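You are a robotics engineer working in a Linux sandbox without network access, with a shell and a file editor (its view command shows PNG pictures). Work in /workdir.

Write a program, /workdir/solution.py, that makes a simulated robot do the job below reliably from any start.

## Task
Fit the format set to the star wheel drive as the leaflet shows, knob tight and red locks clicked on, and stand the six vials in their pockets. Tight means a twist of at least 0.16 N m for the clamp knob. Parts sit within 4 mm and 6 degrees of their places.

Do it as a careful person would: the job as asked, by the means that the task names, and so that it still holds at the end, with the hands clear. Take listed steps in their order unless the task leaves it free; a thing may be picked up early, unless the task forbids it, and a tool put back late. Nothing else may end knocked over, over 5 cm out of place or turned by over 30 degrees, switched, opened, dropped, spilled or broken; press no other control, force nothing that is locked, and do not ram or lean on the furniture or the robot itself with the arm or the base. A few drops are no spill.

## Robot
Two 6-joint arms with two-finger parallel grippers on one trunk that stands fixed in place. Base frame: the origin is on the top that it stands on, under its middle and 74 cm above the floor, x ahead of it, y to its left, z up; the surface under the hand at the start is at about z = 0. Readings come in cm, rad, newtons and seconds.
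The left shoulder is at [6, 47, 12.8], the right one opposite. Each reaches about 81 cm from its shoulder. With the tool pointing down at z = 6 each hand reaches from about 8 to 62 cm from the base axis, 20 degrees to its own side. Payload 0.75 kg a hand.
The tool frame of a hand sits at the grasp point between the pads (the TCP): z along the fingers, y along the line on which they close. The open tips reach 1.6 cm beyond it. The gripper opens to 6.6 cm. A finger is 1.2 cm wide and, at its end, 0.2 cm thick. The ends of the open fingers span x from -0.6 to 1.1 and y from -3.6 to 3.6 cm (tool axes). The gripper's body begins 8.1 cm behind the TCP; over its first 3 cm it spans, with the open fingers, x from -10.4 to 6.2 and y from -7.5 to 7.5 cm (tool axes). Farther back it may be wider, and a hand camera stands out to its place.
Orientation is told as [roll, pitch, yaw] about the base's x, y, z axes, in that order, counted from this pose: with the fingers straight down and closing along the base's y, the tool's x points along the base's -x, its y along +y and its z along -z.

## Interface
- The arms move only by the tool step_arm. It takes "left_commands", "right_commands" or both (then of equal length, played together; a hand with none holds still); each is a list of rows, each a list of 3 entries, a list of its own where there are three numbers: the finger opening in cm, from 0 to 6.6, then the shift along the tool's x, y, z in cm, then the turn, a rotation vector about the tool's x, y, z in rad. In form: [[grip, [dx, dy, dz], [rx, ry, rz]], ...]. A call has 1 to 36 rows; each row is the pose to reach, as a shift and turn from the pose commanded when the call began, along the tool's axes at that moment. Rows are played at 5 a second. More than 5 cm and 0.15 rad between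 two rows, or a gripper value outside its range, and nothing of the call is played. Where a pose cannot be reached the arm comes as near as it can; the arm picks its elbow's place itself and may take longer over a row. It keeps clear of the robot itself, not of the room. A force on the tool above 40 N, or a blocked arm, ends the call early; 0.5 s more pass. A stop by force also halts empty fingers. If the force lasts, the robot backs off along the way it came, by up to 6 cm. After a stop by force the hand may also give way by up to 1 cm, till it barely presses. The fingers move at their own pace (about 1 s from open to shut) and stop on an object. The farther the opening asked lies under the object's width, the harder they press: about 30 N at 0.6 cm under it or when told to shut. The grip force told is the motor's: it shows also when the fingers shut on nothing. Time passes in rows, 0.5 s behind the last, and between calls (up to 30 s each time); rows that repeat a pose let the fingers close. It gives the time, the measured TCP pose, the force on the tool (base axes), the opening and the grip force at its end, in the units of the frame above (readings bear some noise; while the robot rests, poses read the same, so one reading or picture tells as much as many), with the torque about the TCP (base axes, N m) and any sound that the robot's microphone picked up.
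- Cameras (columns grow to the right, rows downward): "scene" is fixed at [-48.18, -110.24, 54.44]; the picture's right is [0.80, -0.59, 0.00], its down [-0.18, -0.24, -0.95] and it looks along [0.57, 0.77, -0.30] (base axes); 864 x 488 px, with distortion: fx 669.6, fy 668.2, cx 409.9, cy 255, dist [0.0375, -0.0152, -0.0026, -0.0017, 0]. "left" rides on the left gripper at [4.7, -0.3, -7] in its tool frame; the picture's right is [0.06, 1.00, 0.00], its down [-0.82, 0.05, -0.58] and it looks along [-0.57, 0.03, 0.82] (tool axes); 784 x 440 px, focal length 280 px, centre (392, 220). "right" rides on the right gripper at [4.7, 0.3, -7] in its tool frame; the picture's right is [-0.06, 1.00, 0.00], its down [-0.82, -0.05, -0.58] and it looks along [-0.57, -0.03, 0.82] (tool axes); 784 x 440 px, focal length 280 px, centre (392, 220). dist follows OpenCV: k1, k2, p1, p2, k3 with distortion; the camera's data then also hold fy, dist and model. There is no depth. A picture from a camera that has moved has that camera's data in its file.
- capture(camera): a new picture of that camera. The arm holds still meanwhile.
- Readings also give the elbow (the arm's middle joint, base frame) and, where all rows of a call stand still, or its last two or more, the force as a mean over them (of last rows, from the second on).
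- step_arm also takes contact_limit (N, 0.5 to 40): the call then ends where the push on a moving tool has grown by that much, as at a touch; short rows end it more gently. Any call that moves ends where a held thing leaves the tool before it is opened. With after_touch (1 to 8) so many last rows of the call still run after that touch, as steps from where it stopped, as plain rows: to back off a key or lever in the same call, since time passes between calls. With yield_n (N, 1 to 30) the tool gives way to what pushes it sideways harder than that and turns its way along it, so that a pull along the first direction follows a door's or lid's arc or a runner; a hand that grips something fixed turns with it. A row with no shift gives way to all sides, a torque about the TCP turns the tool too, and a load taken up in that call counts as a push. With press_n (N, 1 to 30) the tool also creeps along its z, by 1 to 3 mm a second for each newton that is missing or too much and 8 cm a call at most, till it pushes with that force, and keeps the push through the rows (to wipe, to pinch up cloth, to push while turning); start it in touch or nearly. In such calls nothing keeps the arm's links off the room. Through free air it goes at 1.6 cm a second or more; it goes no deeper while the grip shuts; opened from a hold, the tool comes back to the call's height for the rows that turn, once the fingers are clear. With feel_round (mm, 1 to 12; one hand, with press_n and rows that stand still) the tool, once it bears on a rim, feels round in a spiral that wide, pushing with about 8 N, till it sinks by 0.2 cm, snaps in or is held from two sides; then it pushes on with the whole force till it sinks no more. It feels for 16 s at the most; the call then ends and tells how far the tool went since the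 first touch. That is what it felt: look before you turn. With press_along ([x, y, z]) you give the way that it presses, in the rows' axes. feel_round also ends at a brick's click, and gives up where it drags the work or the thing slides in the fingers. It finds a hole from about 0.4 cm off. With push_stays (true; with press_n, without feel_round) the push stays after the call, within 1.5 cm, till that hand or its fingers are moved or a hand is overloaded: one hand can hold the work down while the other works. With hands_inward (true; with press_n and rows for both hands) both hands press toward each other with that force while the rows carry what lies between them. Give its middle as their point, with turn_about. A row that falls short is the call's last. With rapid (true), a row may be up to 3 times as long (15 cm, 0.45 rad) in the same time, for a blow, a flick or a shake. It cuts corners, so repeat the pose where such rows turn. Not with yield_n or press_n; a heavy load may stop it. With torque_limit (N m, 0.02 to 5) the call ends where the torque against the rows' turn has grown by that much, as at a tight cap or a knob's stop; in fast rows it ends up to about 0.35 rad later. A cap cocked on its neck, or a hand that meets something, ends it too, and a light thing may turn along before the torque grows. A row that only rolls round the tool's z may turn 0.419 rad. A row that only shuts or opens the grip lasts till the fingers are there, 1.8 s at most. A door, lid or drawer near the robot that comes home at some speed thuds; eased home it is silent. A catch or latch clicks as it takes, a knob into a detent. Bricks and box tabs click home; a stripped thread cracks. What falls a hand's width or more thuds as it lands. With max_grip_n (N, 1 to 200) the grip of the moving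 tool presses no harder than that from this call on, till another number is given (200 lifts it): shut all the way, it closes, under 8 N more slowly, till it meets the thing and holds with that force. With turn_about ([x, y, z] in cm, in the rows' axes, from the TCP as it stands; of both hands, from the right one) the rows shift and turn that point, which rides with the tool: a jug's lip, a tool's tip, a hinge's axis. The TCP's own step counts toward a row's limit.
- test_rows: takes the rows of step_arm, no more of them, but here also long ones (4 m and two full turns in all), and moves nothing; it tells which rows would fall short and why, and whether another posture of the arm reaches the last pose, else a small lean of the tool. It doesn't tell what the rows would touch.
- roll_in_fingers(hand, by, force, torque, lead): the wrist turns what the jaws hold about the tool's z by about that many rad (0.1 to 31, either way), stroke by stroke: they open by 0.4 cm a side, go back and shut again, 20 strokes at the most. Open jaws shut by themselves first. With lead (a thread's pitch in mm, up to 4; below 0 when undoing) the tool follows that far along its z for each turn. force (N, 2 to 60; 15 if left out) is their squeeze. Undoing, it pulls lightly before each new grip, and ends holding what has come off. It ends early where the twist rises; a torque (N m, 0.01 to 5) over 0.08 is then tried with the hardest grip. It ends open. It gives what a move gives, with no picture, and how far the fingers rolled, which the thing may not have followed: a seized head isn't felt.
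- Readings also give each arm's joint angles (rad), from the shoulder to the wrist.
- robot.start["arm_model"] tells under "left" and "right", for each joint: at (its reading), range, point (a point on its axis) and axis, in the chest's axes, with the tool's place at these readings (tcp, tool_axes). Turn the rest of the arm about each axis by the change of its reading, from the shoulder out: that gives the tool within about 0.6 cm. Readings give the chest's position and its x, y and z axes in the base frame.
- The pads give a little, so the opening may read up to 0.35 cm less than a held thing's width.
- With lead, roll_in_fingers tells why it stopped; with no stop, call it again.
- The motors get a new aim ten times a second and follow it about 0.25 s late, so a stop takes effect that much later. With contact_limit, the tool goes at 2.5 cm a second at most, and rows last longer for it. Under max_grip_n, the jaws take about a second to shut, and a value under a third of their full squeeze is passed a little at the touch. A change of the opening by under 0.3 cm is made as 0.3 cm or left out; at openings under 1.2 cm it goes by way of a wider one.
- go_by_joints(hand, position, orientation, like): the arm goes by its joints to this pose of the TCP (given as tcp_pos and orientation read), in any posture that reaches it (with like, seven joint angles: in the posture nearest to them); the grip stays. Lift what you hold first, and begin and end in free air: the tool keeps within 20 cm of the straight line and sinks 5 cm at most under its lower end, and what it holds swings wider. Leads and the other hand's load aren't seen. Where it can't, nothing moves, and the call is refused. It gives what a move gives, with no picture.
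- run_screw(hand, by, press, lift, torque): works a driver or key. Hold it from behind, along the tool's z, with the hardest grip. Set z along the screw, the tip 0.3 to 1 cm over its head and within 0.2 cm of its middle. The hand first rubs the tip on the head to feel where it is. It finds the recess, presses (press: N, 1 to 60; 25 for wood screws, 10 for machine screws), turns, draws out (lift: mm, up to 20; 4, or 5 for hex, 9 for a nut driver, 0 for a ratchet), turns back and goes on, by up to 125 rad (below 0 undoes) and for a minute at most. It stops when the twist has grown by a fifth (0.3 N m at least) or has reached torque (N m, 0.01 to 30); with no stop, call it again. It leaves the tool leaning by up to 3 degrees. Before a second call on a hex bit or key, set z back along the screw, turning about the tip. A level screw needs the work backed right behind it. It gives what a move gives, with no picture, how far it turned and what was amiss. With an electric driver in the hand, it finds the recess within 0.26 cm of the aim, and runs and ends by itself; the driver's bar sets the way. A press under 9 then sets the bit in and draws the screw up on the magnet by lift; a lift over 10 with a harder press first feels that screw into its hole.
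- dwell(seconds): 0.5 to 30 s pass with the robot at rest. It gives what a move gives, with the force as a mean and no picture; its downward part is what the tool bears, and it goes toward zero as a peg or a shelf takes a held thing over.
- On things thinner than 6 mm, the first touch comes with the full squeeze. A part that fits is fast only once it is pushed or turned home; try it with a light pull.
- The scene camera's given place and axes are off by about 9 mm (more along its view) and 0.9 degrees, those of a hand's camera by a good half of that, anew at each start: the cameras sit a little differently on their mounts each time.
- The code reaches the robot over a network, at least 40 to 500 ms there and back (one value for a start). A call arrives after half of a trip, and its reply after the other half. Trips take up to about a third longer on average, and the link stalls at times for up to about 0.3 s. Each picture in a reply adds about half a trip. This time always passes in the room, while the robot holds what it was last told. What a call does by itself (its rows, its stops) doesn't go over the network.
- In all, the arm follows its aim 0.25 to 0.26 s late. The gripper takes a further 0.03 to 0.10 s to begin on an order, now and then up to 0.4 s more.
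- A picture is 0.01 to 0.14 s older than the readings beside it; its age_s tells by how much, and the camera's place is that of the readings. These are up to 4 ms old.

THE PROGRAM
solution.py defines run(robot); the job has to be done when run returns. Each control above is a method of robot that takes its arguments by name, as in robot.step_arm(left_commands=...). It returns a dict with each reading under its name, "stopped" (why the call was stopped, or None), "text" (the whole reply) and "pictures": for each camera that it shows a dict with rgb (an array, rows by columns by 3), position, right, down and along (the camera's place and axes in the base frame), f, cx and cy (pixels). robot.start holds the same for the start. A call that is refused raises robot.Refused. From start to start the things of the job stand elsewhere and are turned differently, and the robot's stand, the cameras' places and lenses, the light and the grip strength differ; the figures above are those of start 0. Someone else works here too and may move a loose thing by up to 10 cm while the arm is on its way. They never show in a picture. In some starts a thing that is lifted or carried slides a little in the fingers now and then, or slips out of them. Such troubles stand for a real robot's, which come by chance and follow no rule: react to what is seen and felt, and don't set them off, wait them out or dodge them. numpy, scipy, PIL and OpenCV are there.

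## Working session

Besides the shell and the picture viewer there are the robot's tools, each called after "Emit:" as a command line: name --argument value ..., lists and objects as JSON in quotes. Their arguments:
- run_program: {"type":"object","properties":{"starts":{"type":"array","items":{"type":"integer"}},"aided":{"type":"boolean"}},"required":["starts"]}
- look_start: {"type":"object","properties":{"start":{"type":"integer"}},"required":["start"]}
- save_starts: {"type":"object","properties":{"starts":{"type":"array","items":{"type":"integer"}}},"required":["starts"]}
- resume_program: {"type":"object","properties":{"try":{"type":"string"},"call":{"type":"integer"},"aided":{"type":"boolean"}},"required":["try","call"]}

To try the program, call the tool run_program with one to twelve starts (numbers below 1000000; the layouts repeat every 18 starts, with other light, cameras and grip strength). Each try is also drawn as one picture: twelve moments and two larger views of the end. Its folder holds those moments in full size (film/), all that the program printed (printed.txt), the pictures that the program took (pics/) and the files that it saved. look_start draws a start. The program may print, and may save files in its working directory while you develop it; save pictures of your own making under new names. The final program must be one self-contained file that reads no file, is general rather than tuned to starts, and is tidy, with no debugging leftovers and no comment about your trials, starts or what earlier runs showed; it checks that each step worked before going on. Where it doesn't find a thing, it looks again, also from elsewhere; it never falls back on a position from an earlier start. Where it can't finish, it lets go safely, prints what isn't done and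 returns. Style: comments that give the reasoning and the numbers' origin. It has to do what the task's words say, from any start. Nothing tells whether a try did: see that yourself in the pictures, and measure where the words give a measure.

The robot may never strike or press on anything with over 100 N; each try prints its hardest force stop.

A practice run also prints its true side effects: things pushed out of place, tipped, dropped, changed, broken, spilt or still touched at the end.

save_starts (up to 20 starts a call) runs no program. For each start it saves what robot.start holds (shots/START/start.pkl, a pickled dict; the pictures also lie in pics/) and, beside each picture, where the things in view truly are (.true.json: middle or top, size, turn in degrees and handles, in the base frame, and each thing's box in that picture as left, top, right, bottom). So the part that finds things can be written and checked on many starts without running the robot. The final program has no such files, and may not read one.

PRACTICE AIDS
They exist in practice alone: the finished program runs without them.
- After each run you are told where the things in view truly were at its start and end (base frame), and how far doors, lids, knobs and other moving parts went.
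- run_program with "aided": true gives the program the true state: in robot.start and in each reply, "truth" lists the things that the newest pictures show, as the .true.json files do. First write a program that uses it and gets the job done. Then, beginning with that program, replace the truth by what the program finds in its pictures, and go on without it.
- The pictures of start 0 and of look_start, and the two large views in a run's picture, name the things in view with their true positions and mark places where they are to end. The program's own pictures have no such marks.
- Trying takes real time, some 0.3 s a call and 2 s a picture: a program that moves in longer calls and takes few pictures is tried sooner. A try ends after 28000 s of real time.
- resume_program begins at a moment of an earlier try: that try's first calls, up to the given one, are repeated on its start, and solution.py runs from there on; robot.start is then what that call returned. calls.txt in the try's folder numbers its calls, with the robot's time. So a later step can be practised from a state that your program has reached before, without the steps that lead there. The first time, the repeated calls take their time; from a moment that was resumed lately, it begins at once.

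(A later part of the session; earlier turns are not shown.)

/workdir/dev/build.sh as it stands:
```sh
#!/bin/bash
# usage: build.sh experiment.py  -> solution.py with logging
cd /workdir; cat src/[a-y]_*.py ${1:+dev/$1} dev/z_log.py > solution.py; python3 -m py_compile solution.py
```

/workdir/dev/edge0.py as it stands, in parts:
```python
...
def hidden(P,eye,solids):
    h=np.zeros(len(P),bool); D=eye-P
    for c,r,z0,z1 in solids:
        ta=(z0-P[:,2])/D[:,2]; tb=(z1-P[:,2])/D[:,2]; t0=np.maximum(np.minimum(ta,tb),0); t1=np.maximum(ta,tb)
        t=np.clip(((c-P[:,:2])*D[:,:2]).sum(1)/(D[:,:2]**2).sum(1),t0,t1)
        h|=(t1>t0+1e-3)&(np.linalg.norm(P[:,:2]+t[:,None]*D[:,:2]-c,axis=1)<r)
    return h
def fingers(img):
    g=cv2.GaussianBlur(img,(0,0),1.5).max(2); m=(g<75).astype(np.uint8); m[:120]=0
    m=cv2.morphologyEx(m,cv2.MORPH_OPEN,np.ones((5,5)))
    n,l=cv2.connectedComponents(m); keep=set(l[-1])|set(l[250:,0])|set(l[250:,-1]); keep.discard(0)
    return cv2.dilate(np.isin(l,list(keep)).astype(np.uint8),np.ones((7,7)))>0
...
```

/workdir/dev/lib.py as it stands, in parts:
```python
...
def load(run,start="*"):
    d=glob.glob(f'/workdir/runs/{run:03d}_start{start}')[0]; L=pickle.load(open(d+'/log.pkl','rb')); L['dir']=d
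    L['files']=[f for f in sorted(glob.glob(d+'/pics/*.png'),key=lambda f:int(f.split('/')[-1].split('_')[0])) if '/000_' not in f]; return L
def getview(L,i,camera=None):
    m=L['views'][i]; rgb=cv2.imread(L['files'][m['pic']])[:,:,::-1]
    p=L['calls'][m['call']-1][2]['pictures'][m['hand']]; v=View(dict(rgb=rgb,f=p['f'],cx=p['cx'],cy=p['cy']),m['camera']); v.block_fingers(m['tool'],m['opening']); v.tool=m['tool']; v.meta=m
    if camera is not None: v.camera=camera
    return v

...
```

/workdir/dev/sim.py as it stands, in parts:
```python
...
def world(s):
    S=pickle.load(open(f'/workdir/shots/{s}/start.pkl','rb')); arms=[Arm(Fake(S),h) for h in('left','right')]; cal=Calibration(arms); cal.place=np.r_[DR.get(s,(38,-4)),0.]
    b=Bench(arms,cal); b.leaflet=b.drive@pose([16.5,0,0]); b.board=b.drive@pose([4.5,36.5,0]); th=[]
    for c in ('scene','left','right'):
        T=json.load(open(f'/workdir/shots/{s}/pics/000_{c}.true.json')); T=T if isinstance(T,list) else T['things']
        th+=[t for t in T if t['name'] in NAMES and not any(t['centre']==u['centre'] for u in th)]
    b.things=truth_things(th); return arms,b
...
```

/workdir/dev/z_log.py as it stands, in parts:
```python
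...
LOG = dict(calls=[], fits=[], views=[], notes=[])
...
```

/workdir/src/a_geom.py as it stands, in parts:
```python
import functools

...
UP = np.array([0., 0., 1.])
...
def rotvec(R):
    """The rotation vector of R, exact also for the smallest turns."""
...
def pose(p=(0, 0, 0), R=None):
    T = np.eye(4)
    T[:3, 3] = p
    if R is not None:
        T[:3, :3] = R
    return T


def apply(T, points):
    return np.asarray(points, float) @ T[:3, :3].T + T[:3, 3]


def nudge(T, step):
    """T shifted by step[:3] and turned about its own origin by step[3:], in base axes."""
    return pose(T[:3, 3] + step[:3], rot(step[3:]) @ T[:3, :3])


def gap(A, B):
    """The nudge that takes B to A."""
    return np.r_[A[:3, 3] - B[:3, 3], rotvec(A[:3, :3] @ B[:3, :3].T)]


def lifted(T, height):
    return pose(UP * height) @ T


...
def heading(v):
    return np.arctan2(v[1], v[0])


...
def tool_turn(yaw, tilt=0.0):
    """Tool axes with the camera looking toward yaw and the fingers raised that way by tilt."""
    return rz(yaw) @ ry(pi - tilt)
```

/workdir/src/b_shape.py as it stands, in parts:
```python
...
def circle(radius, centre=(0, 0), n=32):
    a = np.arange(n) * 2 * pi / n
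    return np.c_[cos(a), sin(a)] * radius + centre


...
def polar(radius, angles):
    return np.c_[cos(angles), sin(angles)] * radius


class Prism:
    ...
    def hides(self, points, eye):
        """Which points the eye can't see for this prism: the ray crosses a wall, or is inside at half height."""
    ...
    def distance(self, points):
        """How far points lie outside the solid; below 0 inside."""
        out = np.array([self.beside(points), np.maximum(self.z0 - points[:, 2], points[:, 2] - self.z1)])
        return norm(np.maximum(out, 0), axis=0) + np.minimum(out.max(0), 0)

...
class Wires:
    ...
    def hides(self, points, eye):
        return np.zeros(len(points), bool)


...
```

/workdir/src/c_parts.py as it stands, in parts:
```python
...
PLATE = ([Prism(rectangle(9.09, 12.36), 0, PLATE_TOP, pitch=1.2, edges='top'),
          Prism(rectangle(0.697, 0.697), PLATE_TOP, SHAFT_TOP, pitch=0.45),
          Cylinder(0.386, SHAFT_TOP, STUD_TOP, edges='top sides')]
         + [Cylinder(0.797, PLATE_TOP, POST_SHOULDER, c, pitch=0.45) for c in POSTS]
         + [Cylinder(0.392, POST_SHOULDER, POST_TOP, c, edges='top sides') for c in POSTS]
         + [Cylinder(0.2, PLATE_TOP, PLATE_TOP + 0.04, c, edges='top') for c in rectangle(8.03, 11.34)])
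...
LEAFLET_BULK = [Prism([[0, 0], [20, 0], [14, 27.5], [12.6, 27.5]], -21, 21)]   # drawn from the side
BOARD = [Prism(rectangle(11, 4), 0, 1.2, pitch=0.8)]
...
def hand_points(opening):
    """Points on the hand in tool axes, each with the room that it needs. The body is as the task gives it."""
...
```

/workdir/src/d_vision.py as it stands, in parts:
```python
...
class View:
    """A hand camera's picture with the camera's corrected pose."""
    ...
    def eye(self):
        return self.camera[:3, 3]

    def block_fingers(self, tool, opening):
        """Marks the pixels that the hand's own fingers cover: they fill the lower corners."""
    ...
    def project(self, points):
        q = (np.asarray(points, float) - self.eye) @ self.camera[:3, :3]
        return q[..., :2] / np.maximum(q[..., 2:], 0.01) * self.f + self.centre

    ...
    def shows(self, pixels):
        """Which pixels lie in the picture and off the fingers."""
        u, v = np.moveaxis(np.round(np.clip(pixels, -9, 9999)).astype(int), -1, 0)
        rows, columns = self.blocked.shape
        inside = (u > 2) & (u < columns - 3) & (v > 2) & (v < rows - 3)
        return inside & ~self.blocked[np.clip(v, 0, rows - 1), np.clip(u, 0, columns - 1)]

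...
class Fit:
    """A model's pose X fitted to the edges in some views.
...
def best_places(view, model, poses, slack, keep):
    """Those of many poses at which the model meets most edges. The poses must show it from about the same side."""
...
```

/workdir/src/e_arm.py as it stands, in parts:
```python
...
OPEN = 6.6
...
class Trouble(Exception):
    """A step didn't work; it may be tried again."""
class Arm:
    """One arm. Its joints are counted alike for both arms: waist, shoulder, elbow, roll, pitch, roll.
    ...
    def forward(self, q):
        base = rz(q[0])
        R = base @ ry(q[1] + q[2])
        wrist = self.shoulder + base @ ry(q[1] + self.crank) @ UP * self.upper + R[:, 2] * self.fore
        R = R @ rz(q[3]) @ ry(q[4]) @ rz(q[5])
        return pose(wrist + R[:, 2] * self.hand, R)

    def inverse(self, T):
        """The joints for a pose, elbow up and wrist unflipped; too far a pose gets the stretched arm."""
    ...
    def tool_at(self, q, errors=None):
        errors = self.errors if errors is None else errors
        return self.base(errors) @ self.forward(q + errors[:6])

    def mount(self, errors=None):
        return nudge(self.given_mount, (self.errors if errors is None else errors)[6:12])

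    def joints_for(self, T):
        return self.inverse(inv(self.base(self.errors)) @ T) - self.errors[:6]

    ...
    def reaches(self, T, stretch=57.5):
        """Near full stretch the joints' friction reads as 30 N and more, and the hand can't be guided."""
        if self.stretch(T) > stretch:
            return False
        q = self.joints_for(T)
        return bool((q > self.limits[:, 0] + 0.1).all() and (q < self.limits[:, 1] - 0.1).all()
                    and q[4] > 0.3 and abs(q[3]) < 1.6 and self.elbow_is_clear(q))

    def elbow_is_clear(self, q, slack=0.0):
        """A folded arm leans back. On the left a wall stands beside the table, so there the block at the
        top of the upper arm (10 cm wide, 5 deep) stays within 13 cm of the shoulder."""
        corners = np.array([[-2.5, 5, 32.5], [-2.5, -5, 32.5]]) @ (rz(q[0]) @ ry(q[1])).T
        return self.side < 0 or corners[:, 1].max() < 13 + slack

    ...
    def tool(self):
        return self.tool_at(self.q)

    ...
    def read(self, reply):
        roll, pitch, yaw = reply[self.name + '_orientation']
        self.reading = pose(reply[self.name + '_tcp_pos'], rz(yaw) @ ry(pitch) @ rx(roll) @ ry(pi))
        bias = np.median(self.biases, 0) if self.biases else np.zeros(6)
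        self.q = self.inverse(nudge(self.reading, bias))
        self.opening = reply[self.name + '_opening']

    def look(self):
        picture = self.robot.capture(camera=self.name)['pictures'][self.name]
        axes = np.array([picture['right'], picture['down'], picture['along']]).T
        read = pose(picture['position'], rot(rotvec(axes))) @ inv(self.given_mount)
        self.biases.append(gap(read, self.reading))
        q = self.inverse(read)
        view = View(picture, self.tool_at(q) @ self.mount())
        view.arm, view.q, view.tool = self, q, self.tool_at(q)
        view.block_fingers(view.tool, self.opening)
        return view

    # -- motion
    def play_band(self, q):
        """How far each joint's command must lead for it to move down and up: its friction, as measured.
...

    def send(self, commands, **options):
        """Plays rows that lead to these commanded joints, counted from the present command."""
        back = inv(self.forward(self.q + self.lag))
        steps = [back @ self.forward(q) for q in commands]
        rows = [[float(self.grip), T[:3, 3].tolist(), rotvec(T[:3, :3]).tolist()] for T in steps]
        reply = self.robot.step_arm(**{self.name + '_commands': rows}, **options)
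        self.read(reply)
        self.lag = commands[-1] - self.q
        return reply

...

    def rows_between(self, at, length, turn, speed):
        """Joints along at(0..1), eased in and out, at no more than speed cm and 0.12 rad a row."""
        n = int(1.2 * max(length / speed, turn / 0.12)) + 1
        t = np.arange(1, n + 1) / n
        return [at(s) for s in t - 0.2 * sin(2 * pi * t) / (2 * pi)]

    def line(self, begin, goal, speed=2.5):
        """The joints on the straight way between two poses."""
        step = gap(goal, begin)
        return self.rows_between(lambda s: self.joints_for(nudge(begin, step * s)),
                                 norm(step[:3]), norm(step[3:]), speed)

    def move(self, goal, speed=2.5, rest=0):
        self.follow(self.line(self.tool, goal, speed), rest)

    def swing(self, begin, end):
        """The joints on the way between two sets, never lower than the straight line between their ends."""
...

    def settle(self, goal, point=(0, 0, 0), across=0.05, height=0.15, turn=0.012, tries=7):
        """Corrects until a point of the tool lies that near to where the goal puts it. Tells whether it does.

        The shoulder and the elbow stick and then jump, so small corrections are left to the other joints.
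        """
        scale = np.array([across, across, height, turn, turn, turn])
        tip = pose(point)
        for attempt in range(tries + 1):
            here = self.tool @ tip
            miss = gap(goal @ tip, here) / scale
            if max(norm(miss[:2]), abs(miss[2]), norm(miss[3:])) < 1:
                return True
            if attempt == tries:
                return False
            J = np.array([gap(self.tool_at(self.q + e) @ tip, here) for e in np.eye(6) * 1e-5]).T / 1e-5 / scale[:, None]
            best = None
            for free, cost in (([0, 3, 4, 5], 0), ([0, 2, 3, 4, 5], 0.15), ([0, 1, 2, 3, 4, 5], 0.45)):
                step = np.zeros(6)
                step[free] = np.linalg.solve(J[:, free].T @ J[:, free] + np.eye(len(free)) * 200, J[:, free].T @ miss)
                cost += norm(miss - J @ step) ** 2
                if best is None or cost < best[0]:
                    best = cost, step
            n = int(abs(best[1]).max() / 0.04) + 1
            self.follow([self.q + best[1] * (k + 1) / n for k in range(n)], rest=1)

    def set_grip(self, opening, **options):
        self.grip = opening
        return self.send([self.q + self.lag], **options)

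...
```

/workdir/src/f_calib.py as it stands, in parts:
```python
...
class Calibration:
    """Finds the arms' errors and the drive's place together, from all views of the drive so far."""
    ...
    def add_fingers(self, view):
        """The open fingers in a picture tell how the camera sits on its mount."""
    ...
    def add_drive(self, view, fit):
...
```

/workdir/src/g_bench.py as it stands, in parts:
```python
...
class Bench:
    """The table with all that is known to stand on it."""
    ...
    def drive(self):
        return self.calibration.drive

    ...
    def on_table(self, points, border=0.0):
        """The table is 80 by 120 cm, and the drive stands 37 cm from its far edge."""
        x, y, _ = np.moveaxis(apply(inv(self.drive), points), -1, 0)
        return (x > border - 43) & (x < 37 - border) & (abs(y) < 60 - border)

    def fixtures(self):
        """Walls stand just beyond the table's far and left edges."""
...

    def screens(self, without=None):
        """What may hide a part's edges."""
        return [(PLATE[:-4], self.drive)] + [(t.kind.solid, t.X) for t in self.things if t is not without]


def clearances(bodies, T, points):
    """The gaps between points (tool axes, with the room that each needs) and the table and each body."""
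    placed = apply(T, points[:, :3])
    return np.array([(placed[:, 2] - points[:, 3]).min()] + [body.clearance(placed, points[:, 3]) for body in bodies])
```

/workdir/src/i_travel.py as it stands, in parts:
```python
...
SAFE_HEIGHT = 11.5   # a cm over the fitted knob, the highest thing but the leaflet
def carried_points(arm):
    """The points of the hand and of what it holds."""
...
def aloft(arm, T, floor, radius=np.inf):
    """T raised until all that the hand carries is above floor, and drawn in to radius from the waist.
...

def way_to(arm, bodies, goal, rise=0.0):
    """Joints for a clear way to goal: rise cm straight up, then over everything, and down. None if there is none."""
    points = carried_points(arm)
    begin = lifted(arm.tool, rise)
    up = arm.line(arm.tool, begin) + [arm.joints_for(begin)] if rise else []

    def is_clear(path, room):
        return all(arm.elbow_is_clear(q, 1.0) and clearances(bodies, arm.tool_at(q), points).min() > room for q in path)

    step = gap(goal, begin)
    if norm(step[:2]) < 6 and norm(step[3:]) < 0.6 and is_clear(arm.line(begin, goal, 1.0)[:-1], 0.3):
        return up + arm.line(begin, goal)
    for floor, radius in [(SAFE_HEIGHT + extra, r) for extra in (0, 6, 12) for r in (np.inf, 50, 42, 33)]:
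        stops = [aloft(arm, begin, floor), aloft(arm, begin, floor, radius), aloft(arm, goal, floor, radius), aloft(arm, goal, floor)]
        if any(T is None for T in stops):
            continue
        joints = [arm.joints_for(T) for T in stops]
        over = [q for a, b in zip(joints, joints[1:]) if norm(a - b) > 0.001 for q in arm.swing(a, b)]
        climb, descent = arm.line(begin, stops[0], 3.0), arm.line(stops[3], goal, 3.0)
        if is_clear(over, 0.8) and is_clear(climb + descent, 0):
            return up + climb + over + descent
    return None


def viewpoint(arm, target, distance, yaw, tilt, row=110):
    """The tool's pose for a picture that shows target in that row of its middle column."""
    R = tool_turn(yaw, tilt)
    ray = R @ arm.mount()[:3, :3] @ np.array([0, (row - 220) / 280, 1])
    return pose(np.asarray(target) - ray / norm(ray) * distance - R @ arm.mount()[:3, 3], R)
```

```bash
cd /workdir
python3 - <<'E'
import re
p=open('src/e_arm.py').read()
# remove settle and press, add contact moves
i=p.index('    def settle(')
p=p[:i]+'''    def set_grip(self, opening):
        self.grip = opening
        return self.send([self.q + self.lag])

    def sink(self, goal, speed):
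        """Goes straight toward a pose that may lie beyond a touch. Each cm beyond it presses with about 5 N."""
        return self.send(self.leads(self.line(self.tool, goal, speed))[0])

    def rub(self, reach, rows, twist):
        """Scans a patch reach cm to every side while the push stays on: the waist sweeps, the wrist shakes.

        The shoulder and the elbow stick and then jump, so they are left out. The commands go 1.6 times as
        far, as the soft joints follow only in part.
        """
        k = np.arange(1, rows + 1)
        steps = np.zeros((rows, 6))
        steps[:, 0] = 1.6 * reach / norm((self.tool[:3, 3] - self.shoulder)[:2]) * sin(2 * pi * k / rows)
        steps[:, 4] = (1.6 * reach / self.hand + 0.004) * np.array([0, 1, 1, 0, -1, -1])[k % 6]
        steps[:, 5] = twist * sin(2 * pi * k / 9)
        return self.send(self.q + self.lag + steps)

    def roll(self, angle, pace, **options):
        """Turns the last joint alone, by pace rad a row. Above 0 is clockwise, seen along the fingers."""
        turns = np.linspace(0, angle, int(abs(angle) / pace) + 2)[1:]
        rows = [[float(self.grip), [0, 0, 0], [0, 0, turn]] for turn in turns.tolist()]
        return self.play(rows, self.q + self.lag + np.eye(6)[5] * angle, **options)


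'''
i=p.index('    def send('); j=p.index('    def rows_between(')
p=p[:i]+'''    def leads(self, path):
        """The commands that make the joints follow a path, and the last one's lead."""
        turned_at, lag, commands = self.q, self.lag, []
        for q in path:
            low, high = self.play_band(q)
            moved = q - turned_at
            wanted = np.where(moved > 0.001, high, np.where(moved < -0.001, low, lag))
            lag = lag + np.clip(wanted - lag, -0.02, 0.02) if len(commands) < len(path) - 1 else wanted
            turned_at = np.where(abs(moved) > 0.001, q, turned_at)
            commands.append(q + lag)
        return commands, lag

    def play(self, rows, command, **options):
        reply = self.robot.step_arm(**{self.name + '_commands': rows}, **options)
        self.read(reply)
        # After a stop the robot commands the pose that it measures.
        self.lag = np.zeros(6) if reply['stopped'] else command - self.q
        return reply

    def send(self, commands):
        """Plays rows that lead to these commanded joints, counted from the present command."""
        back = inv(self.forward(self.q + self.lag))
        steps = [back @ self.forward(q) for q in commands]
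        return self.play([[float(self.grip), T[:3, 3].tolist(), rotvec(T[:3, :3]).tolist()] for T in steps], commands[-1])

    def follow(self, path):
        """Goes through free air along these joints, one set a row, with the friction allowed for."""
        while len(path):
            # A call has 36 rows at most, and a row's rotation vector can't pass half a turn.
            turns = [norm(gap(self.forward(q), self.reading)[3:]) for q in path[:35]]
            n = next((k for k, turn in enumerate(turns) if turn > 2.8), len(turns))
            part, path, begin = path[:n], path[n:], self.q
            commands, lag = self.leads(part)
            reply = self.send(commands if len(path) else commands + commands[-1:])
            if reply['stopped'] or norm(gap(self.forward(self.q), self.forward(part[-1]))[:3]) > 3:
                raise Trouble(f'the {self.name} arm was held up ({reply["stopped"]})')
            # A joint that has moved stands at the edge of its band, wherever the command was thought to be.
            slid = (abs(self.q - begin) > 0.006) & ((self.q - begin) * lag > 0)
            self.lag = np.where(slid, lag, np.clip(self.lag, *self.play_band(self.q)))

'''+p[j:]
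p=p.replace('''    def move(self, goal, speed=2.5, rest=0):
        self.follow(self.line(self.tool, goal, speed), rest)''','''    def move(self, goal, speed=2.5):
        self.follow(self.line(self.tool, goal, speed))''')
p=p.replace('''        q = self.inverse(read)
        view = View(picture, self.tool_at(q) @ self.mount())
        view.arm, view.q, view.tool = self, q, self.tool_at(q)
        view.block_fingers(view.tool, self.opening)
        return view
''','''        view = View(picture, None)
        view.arm, view.q, view.opening = self, self.inverse(read), self.opening
        return self.place(view)

    def place(self, view):
        """Gives one of this arm's views its pose, by what is known of the errors now."""
        view.tool = self.tool_at(view.q)
        view.camera = view.tool @ self.mount()
        view.block_fingers(view.tool, view.opening)
        return view
''')
open('src/e_arm.py','w').write(p)

p=open('src/i_travel.py').read()
i=p.index('def way_to('); j=p.index('def viewpoint(')
p=p[:i]+'''def way_to(arm, bodies, goal, rise=0.0):
    """Joints for a clear way to goal: rise cm straight up, then over everything, and down. None if there is none."""
    points = carried_points(arm)
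    # A joint that was left at the end of its range comes off it first.
    begin = lifted(arm.tool_at(np.clip(arm.q, arm.limits[:, 0] + 0.15, arm.limits[:, 1] - 0.15)), rise)
    up = arm.line(arm.tool, begin) + [arm.joints_for(begin)] if rise else []

    def is_clear(path, room):
        return all(arm.elbow_is_clear(q, 1.0) and (clearances(bodies, arm.tool_at(q), points) > room).all() for q in path)

    # Where the hand begins or ends too near to something, it is enough that it comes no nearer.
    first, last = (np.minimum(clearances(bodies, T, points) - 0.15, 0) for T in (begin, goal))
    step = gap(goal, begin)
    if norm(step[:2]) < 6 and norm(step[3:]) < 0.6 and is_clear(arm.line(begin, goal, 1.0), np.minimum(first, last) + 0.15):
        return up + arm.line(begin, goal)
    for floor, radius in [(SAFE_HEIGHT + extra, r) for extra in (0, 6, 12) for r in (np.inf, 50, 42, 33)]:
        stops = [aloft(arm, begin, floor), aloft(arm, begin, floor, radius), aloft(arm, goal, floor, radius), aloft(arm, goal, floor)]
        if any(T is None for T in stops):
            continue
        joints = [arm.joints_for(T) for T in stops]
        over = [q for a, b in zip(joints, joints[1:]) if norm(a - b) > 0.001 for q in arm.swing(a, b)]
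        climb, descent = arm.line(begin, stops[0], 3.0), arm.line(stops[3], goal, 3.0)
        if is_clear(over, np.minimum(first, last) + 0.6) and is_clear(climb, first) and is_clear(descent, last):
            return up + climb + over + descent
    return None


'''+p[j:]+'''class Lookout:
    """Chooses high viewpoints until every spot on the table has been seen well, or once more."""

    def __init__(self, bench, samples):
        """samples holds a view of each arm with open fingers: it tells which pixels they cover."""
        self.bench = bench
        spots = np.array([[x, y, 1] for x in np.arange(-4, 72, 2.5) for y in np.arange(-62, 62, 2.5)])
        room = np.min([prism.distance(apply(body.back, spots)) for body in bench.fixtures()[1:] for prism in body.prisms
                       if body.prisms is not BOARD], 0)
        self.spots = spots[bench.on_table(spots, 1) & (room > 1)]
        self.times = np.zeros(len(self.spots))
        self.outlooks = [(view.arm, T, self.covered(view, T @ view.arm.mount()))
                         for view in samples for T in self.poses(view.arm)]

    def poses(self, arm):
        bodies = self.bench.fixtures()
        for bearing in -arm.side * np.arange(-0.25, 1.8, 0.25):
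            for radius, height in ((20, 24), (30, 24), (38, 24), (45, 20)):
                for turn in np.arange(-2.4, 2.5, 0.8):
                    for tilt in (0, 0.35):
                        T = pose([*arm.shoulder[:2] + polar(radius, bearing)[0], height], tool_turn(bearing + turn, tilt))
                        if arm.reaches(T) and clearances(bodies, T, hand_points(OPEN)).min() > 2.5:
                            yield T

    def covered(self, view, camera):
        """The spots that a camera sees with 2 cm around them, steeply, and at 6 pixels a cm or more."""
        view = copy.copy(view)
        view.camera = camera
        to = self.spots - view.eye
        good = (norm(to, axis=1) < 46) & (-to[:, 2] > 0.62 * norm(to, axis=1))
        for margin in ([2, 0, 0], [-2, 0, 0], [0, 2, 0], [0, -2, 0]):
            good &= view.shows(view.project(self.spots + margin))
        good[good] = ~self.bench.hidden(self.spots[good], view.eye)
        return good

    def note(self, view):
        self.times += self.covered(view, view.camera)

    def plan(self, worth, most):
        """Up to most outlooks that see the most of what is worth seeing, in an order with short ways."""
        worth, chosen = worth.copy(), []
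        while len(chosen) < most:
            arm, T, covered = max(self.outlooks, key=lambda outlook: worth @ outlook[2])
            if worth @ covered < 6:
                break
            chosen.append((arm, T))
            worth[covered] = 0
        return sorted(chosen, key=lambda c: (c[0].side, c[0].side * c[0].joints_for(c[1])[0]))


'''
open('src/i_travel.py','w').write(p)
p=open('src/a_geom.py').read().replace('import functools','import copy\nimport functools'); open('src/a_geom.py','w').write(p)
p=open('src/g_bench.py').read().replace('''    def screens(self''','''    def hidden(self, points, eye):
        """Which points lie behind the leaflet or the robot's fixed parts."""
        tall = [body for body in self.fixtures() if body.prisms is LEAFLET_BULK] + self.robot
        return np.any([prism.hides(apply(body.back, points), apply(body.back, eye)) for body in tall for prism in body.prisms], 0)

    def screens(self''')
open('src/g_bench.py','w').write(p)
E
cat > src/m_job.py <<'E'
# ---------------------------------------------------------------- the job

# Looks at the drive for calibration: distance, turn from the arm's own bearing, tilt, and row in the picture.
# They differ widely in posture, so that each joint's error shows.
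DRIVE_LOOKS = [(36, -0.4, 0.1, 100), (30, 0, 0.3, 90), (24, 0.6, 0.25, 120), (24, -1.0, 0, 90),
               (22, -0.5, 0.45, 110), (22, 0.1, 0.15, 70), (28, 0.9, 0, 130), (26, -1.3, 0.35, 100)]


class Job:
    def __init__(self, robot):
        self.robot = robot
        self.arms = [Arm(robot, 'left'), Arm(robot, 'right')]
        self.calibration = Calibration(self.arms)
        self.bench = Bench(self.arms, self.calibration)
        self.out = None                # the arm that is away from its rest; only one is at a time
        self.lookout = None

    # -- getting about

    @staticmethod
    def rest_pose(arm):
        return pose(arm.shoulder + [26, 0, 13], tool_turn(0))

    def travel(self, arm, goal, rise=0.0):
        if self.out not in (None, arm):
            self.travel(self.out, self.rest_pose(self.out))
        self.out = arm
        bodies = self.bench.bodies(without=arm.load)
        path = way_to(arm, bodies, goal, rise)
        if path is None:
            # Every place can be reached from the rest pose, though not always from every other.
            arm.follow(way_to(arm, bodies, self.rest_pose(arm), rise) or [])
            path = way_to(arm, bodies, goal)
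        if path is None:
            raise Trouble(f'the {arm.name} arm has no clear way')
        arm.follow(path)

    # -- finding the drive

    def look_at_drive(self, arm, distance, turn, tilt, row):
        """A picture of the drive, or, until it is found, of the table's middle between the arms."""
        found = self.calibration.place is not None
        middle = self.bench.drive[:3, 3] + UP * 2 if found else np.array([34, 0, 1.2])
        bearing = heading(middle - arm.shoulder)
        # Where the arm is too short, the hand stays farther back and looks more ahead.
        for k in range(30):
            T = viewpoint(arm, middle, distance, bearing - arm.side * turn * 0.9 ** k, tilt + 0.05 * k, row + 6 * k)
            if arm.reaches(T):
                break
        arm.follow(arm.swing(arm.q, arm.joints_for(T)))
        view = arm.look()
        self.calibration.add_fingers(view)
        arm.place(view)
        # The grids span what the errors still allow: a few degrees at the wrist are 6 cm on the table.
        sightings = sum(s[0] is arm for s in self.calibration.sightings)
        reach, pitch, turns = (12, 0.7, 6) if not found else (6, 0.6, 3) if sightings < 2 else (1.2, 0.3, 1)
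        centre = self.bench.drive if found else pose(middle * [1, 1, 0])
        steps = np.arange(-reach, reach + 0.01, pitch)
        poses = [nudge(centre, [x, y, 0, 0, 0, 0.05 * k]) for x in steps for y in steps for k in range(-turns, turns + 1)]
        fit = max((Fit([view], PLATE, X, [1.5] * 3 + [0.05] * 3, spreads=(6, 4, 3, 3, 2, 1.5, 1))
                   for X in best_places(view, PLATE, poses, 4, 12 if sightings < 2 else 4)), key=lambda f: f.quality)
        if fit.quality > 0.6:
            self.calibration.add_drive(view, fit)
        return view

    def calibrate(self):
        """Finds the drive and the arms' errors. All these poses are well above everything on the table."""
        views = []
        for arm in self.arms:
            arm.follow(arm.swing(arm.q, arm.joints_for(self.rest_pose(arm))))
        for arm in self.arms:
            for k, look in enumerate(DRIVE_LOOKS * 2):
                sightings = sum(s[0] is arm for s in self.calibration.sightings)
                if k >= len(DRIVE_LOOKS) and sightings >= 6:
                    break
                views.append(self.look_at_drive(arm, *look))
            else:
                raise Trouble('the drive is not to be seen')
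            self.out = arm
            if arm is self.arms[0]:
                arm.follow(arm.swing(arm.q, arm.joints_for(self.rest_pose(arm))))
        return [view.arm.place(view) for view in views]


E
cat > dev/x_survey.py <<'E'
def run(robot):
    job = Job(robot); views = job.calibrate(); b = job.bench; LOG['cal'] = (job.calibration.place, [a.errors for a in job.arms])
    print(job.calibration.place, len(job.calibration.sightings))
    b.leaflet = b.drive @ pose([16.5, 0, 0]); b.board = b.drive @ pose([4.5, 36.5, 0])
    t = time.process_time(); L = Lookout(b, [views[0], views[-1]]); print(len(L.spots), len(L.outlooks), time.process_time() - t)
    for v in views: L.note(v)
    print('seen', (L.times > 0).mean())
    for arm, T in L.plan((L.times < 1) * 1., 10):
        job.travel(arm, T); L.note(arm.look()); print(arm.name, T[:3, 3], (L.times > 0).mean())
E
cd dev; cat > t1.py <<'E'
from sim import *
L=load(10); arms,b=world(2)
for a,e in zip(arms,L['cal'][1]): a.errors=e
views=[]
for i in range(16):
    v=getview(L,i); v.arm=arms[v.meta['hand']=='right']; v.q=v.meta['q']; v.opening=v.meta['opening']; views.append(v.arm.place(v))
t=time.time(); K=Lookout(b,[views[0],views[-1]]); print(len(K.spots),len(K.outlooks),time.time()-t)
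for v in views: K.note(v)
print((K.times>0).mean())
P=lambda p:(int(50+p[0]*6),int(400-p[1]*6)); im=np.full((800,520,3),255,np.uint8)
plan=K.plan((K.times<1)*1.,10)
for arm,T in plan:
    c=K.covered(views[-(arm is arms[1])],T@arm.mount()); K.times+=c; print(arm.name,T[:3,3],np.round(arm.joints_for(T),1),c.sum(),(K.times>0).mean())
for p,n in zip(K.spots,K.times): cv2.circle(im,P(p),5,[(0,0,255),(0,200,255),(0,200,0)][int(min(n,2))],-1)
cv2.imwrite('/workdir/viz/a.png',im)
E
python3 t1.py
```

```text
1156 778 2.119879722595215
0.305363321799308
right [ 17.962 -10.949  24.   ] [ 1.   0.1  1.5  0.4  1.7 -1.8] 122 0.3719723183391003
right [ 32.307 -32.627  24.   ] [ 0.5 -0.2  1.7  0.1  1.6  2.4] 202 0.5259515570934256
right [ 49.581 -35.877  20.   ] [0.2 0.3 1.2 0.1 1.6 0.8] 133 0.5986159169550173
right [ 43.98 -47.01  24.  ] [-0.   0.1  1.4  0.1  1.6  0.8] 152 0.6513840830449827
right [ 25.358 -51.958  24.   ] [-0.3 -0.5  2.   0.1  1.6 -2.4] 170 0.6764705882352942
left [17.962 10.929 24.   ] [-1.2  0.3  1.2 -0.2  1.9  2.4] 133 0.7560553633217993
left [27.931 26.541 24.   ] [-0.8 -0.2  1.8  0.   1.5 -2.5] 197 0.8641868512110726
left [45.471 25.416 20.   ] [-0.5  0.3  1.2  0.   1.5 -0.9] 162 0.9359861591695502
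left [49.581 35.857 20.   ] [-0.3  0.3  1.2  0.   1.5  0.7] 150 0.9679930795847751
left [42.799 37.589 24.   ] [-0.3  0.1  1.5  0.   1.6 -0.9] 147 0.9896193771626297
```

View /workdir/viz/a.png

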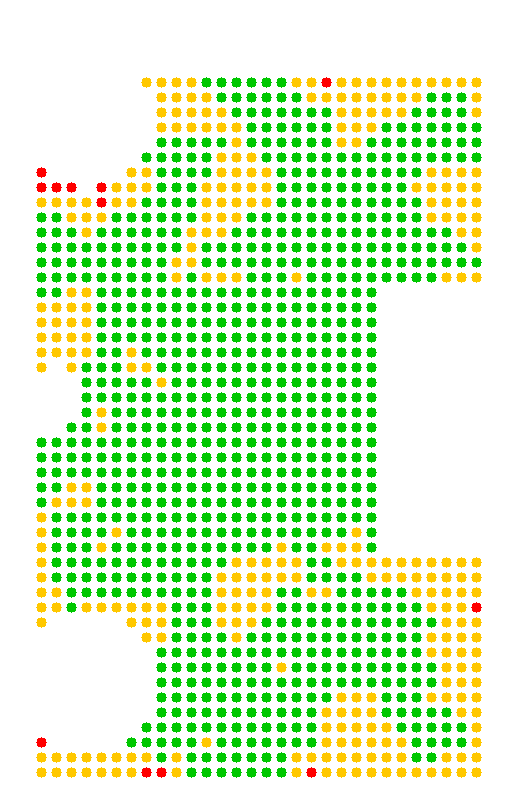

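```bash
cd /workdir/dev; ./build.sh x_survey.py
```

```text
(no output)
```

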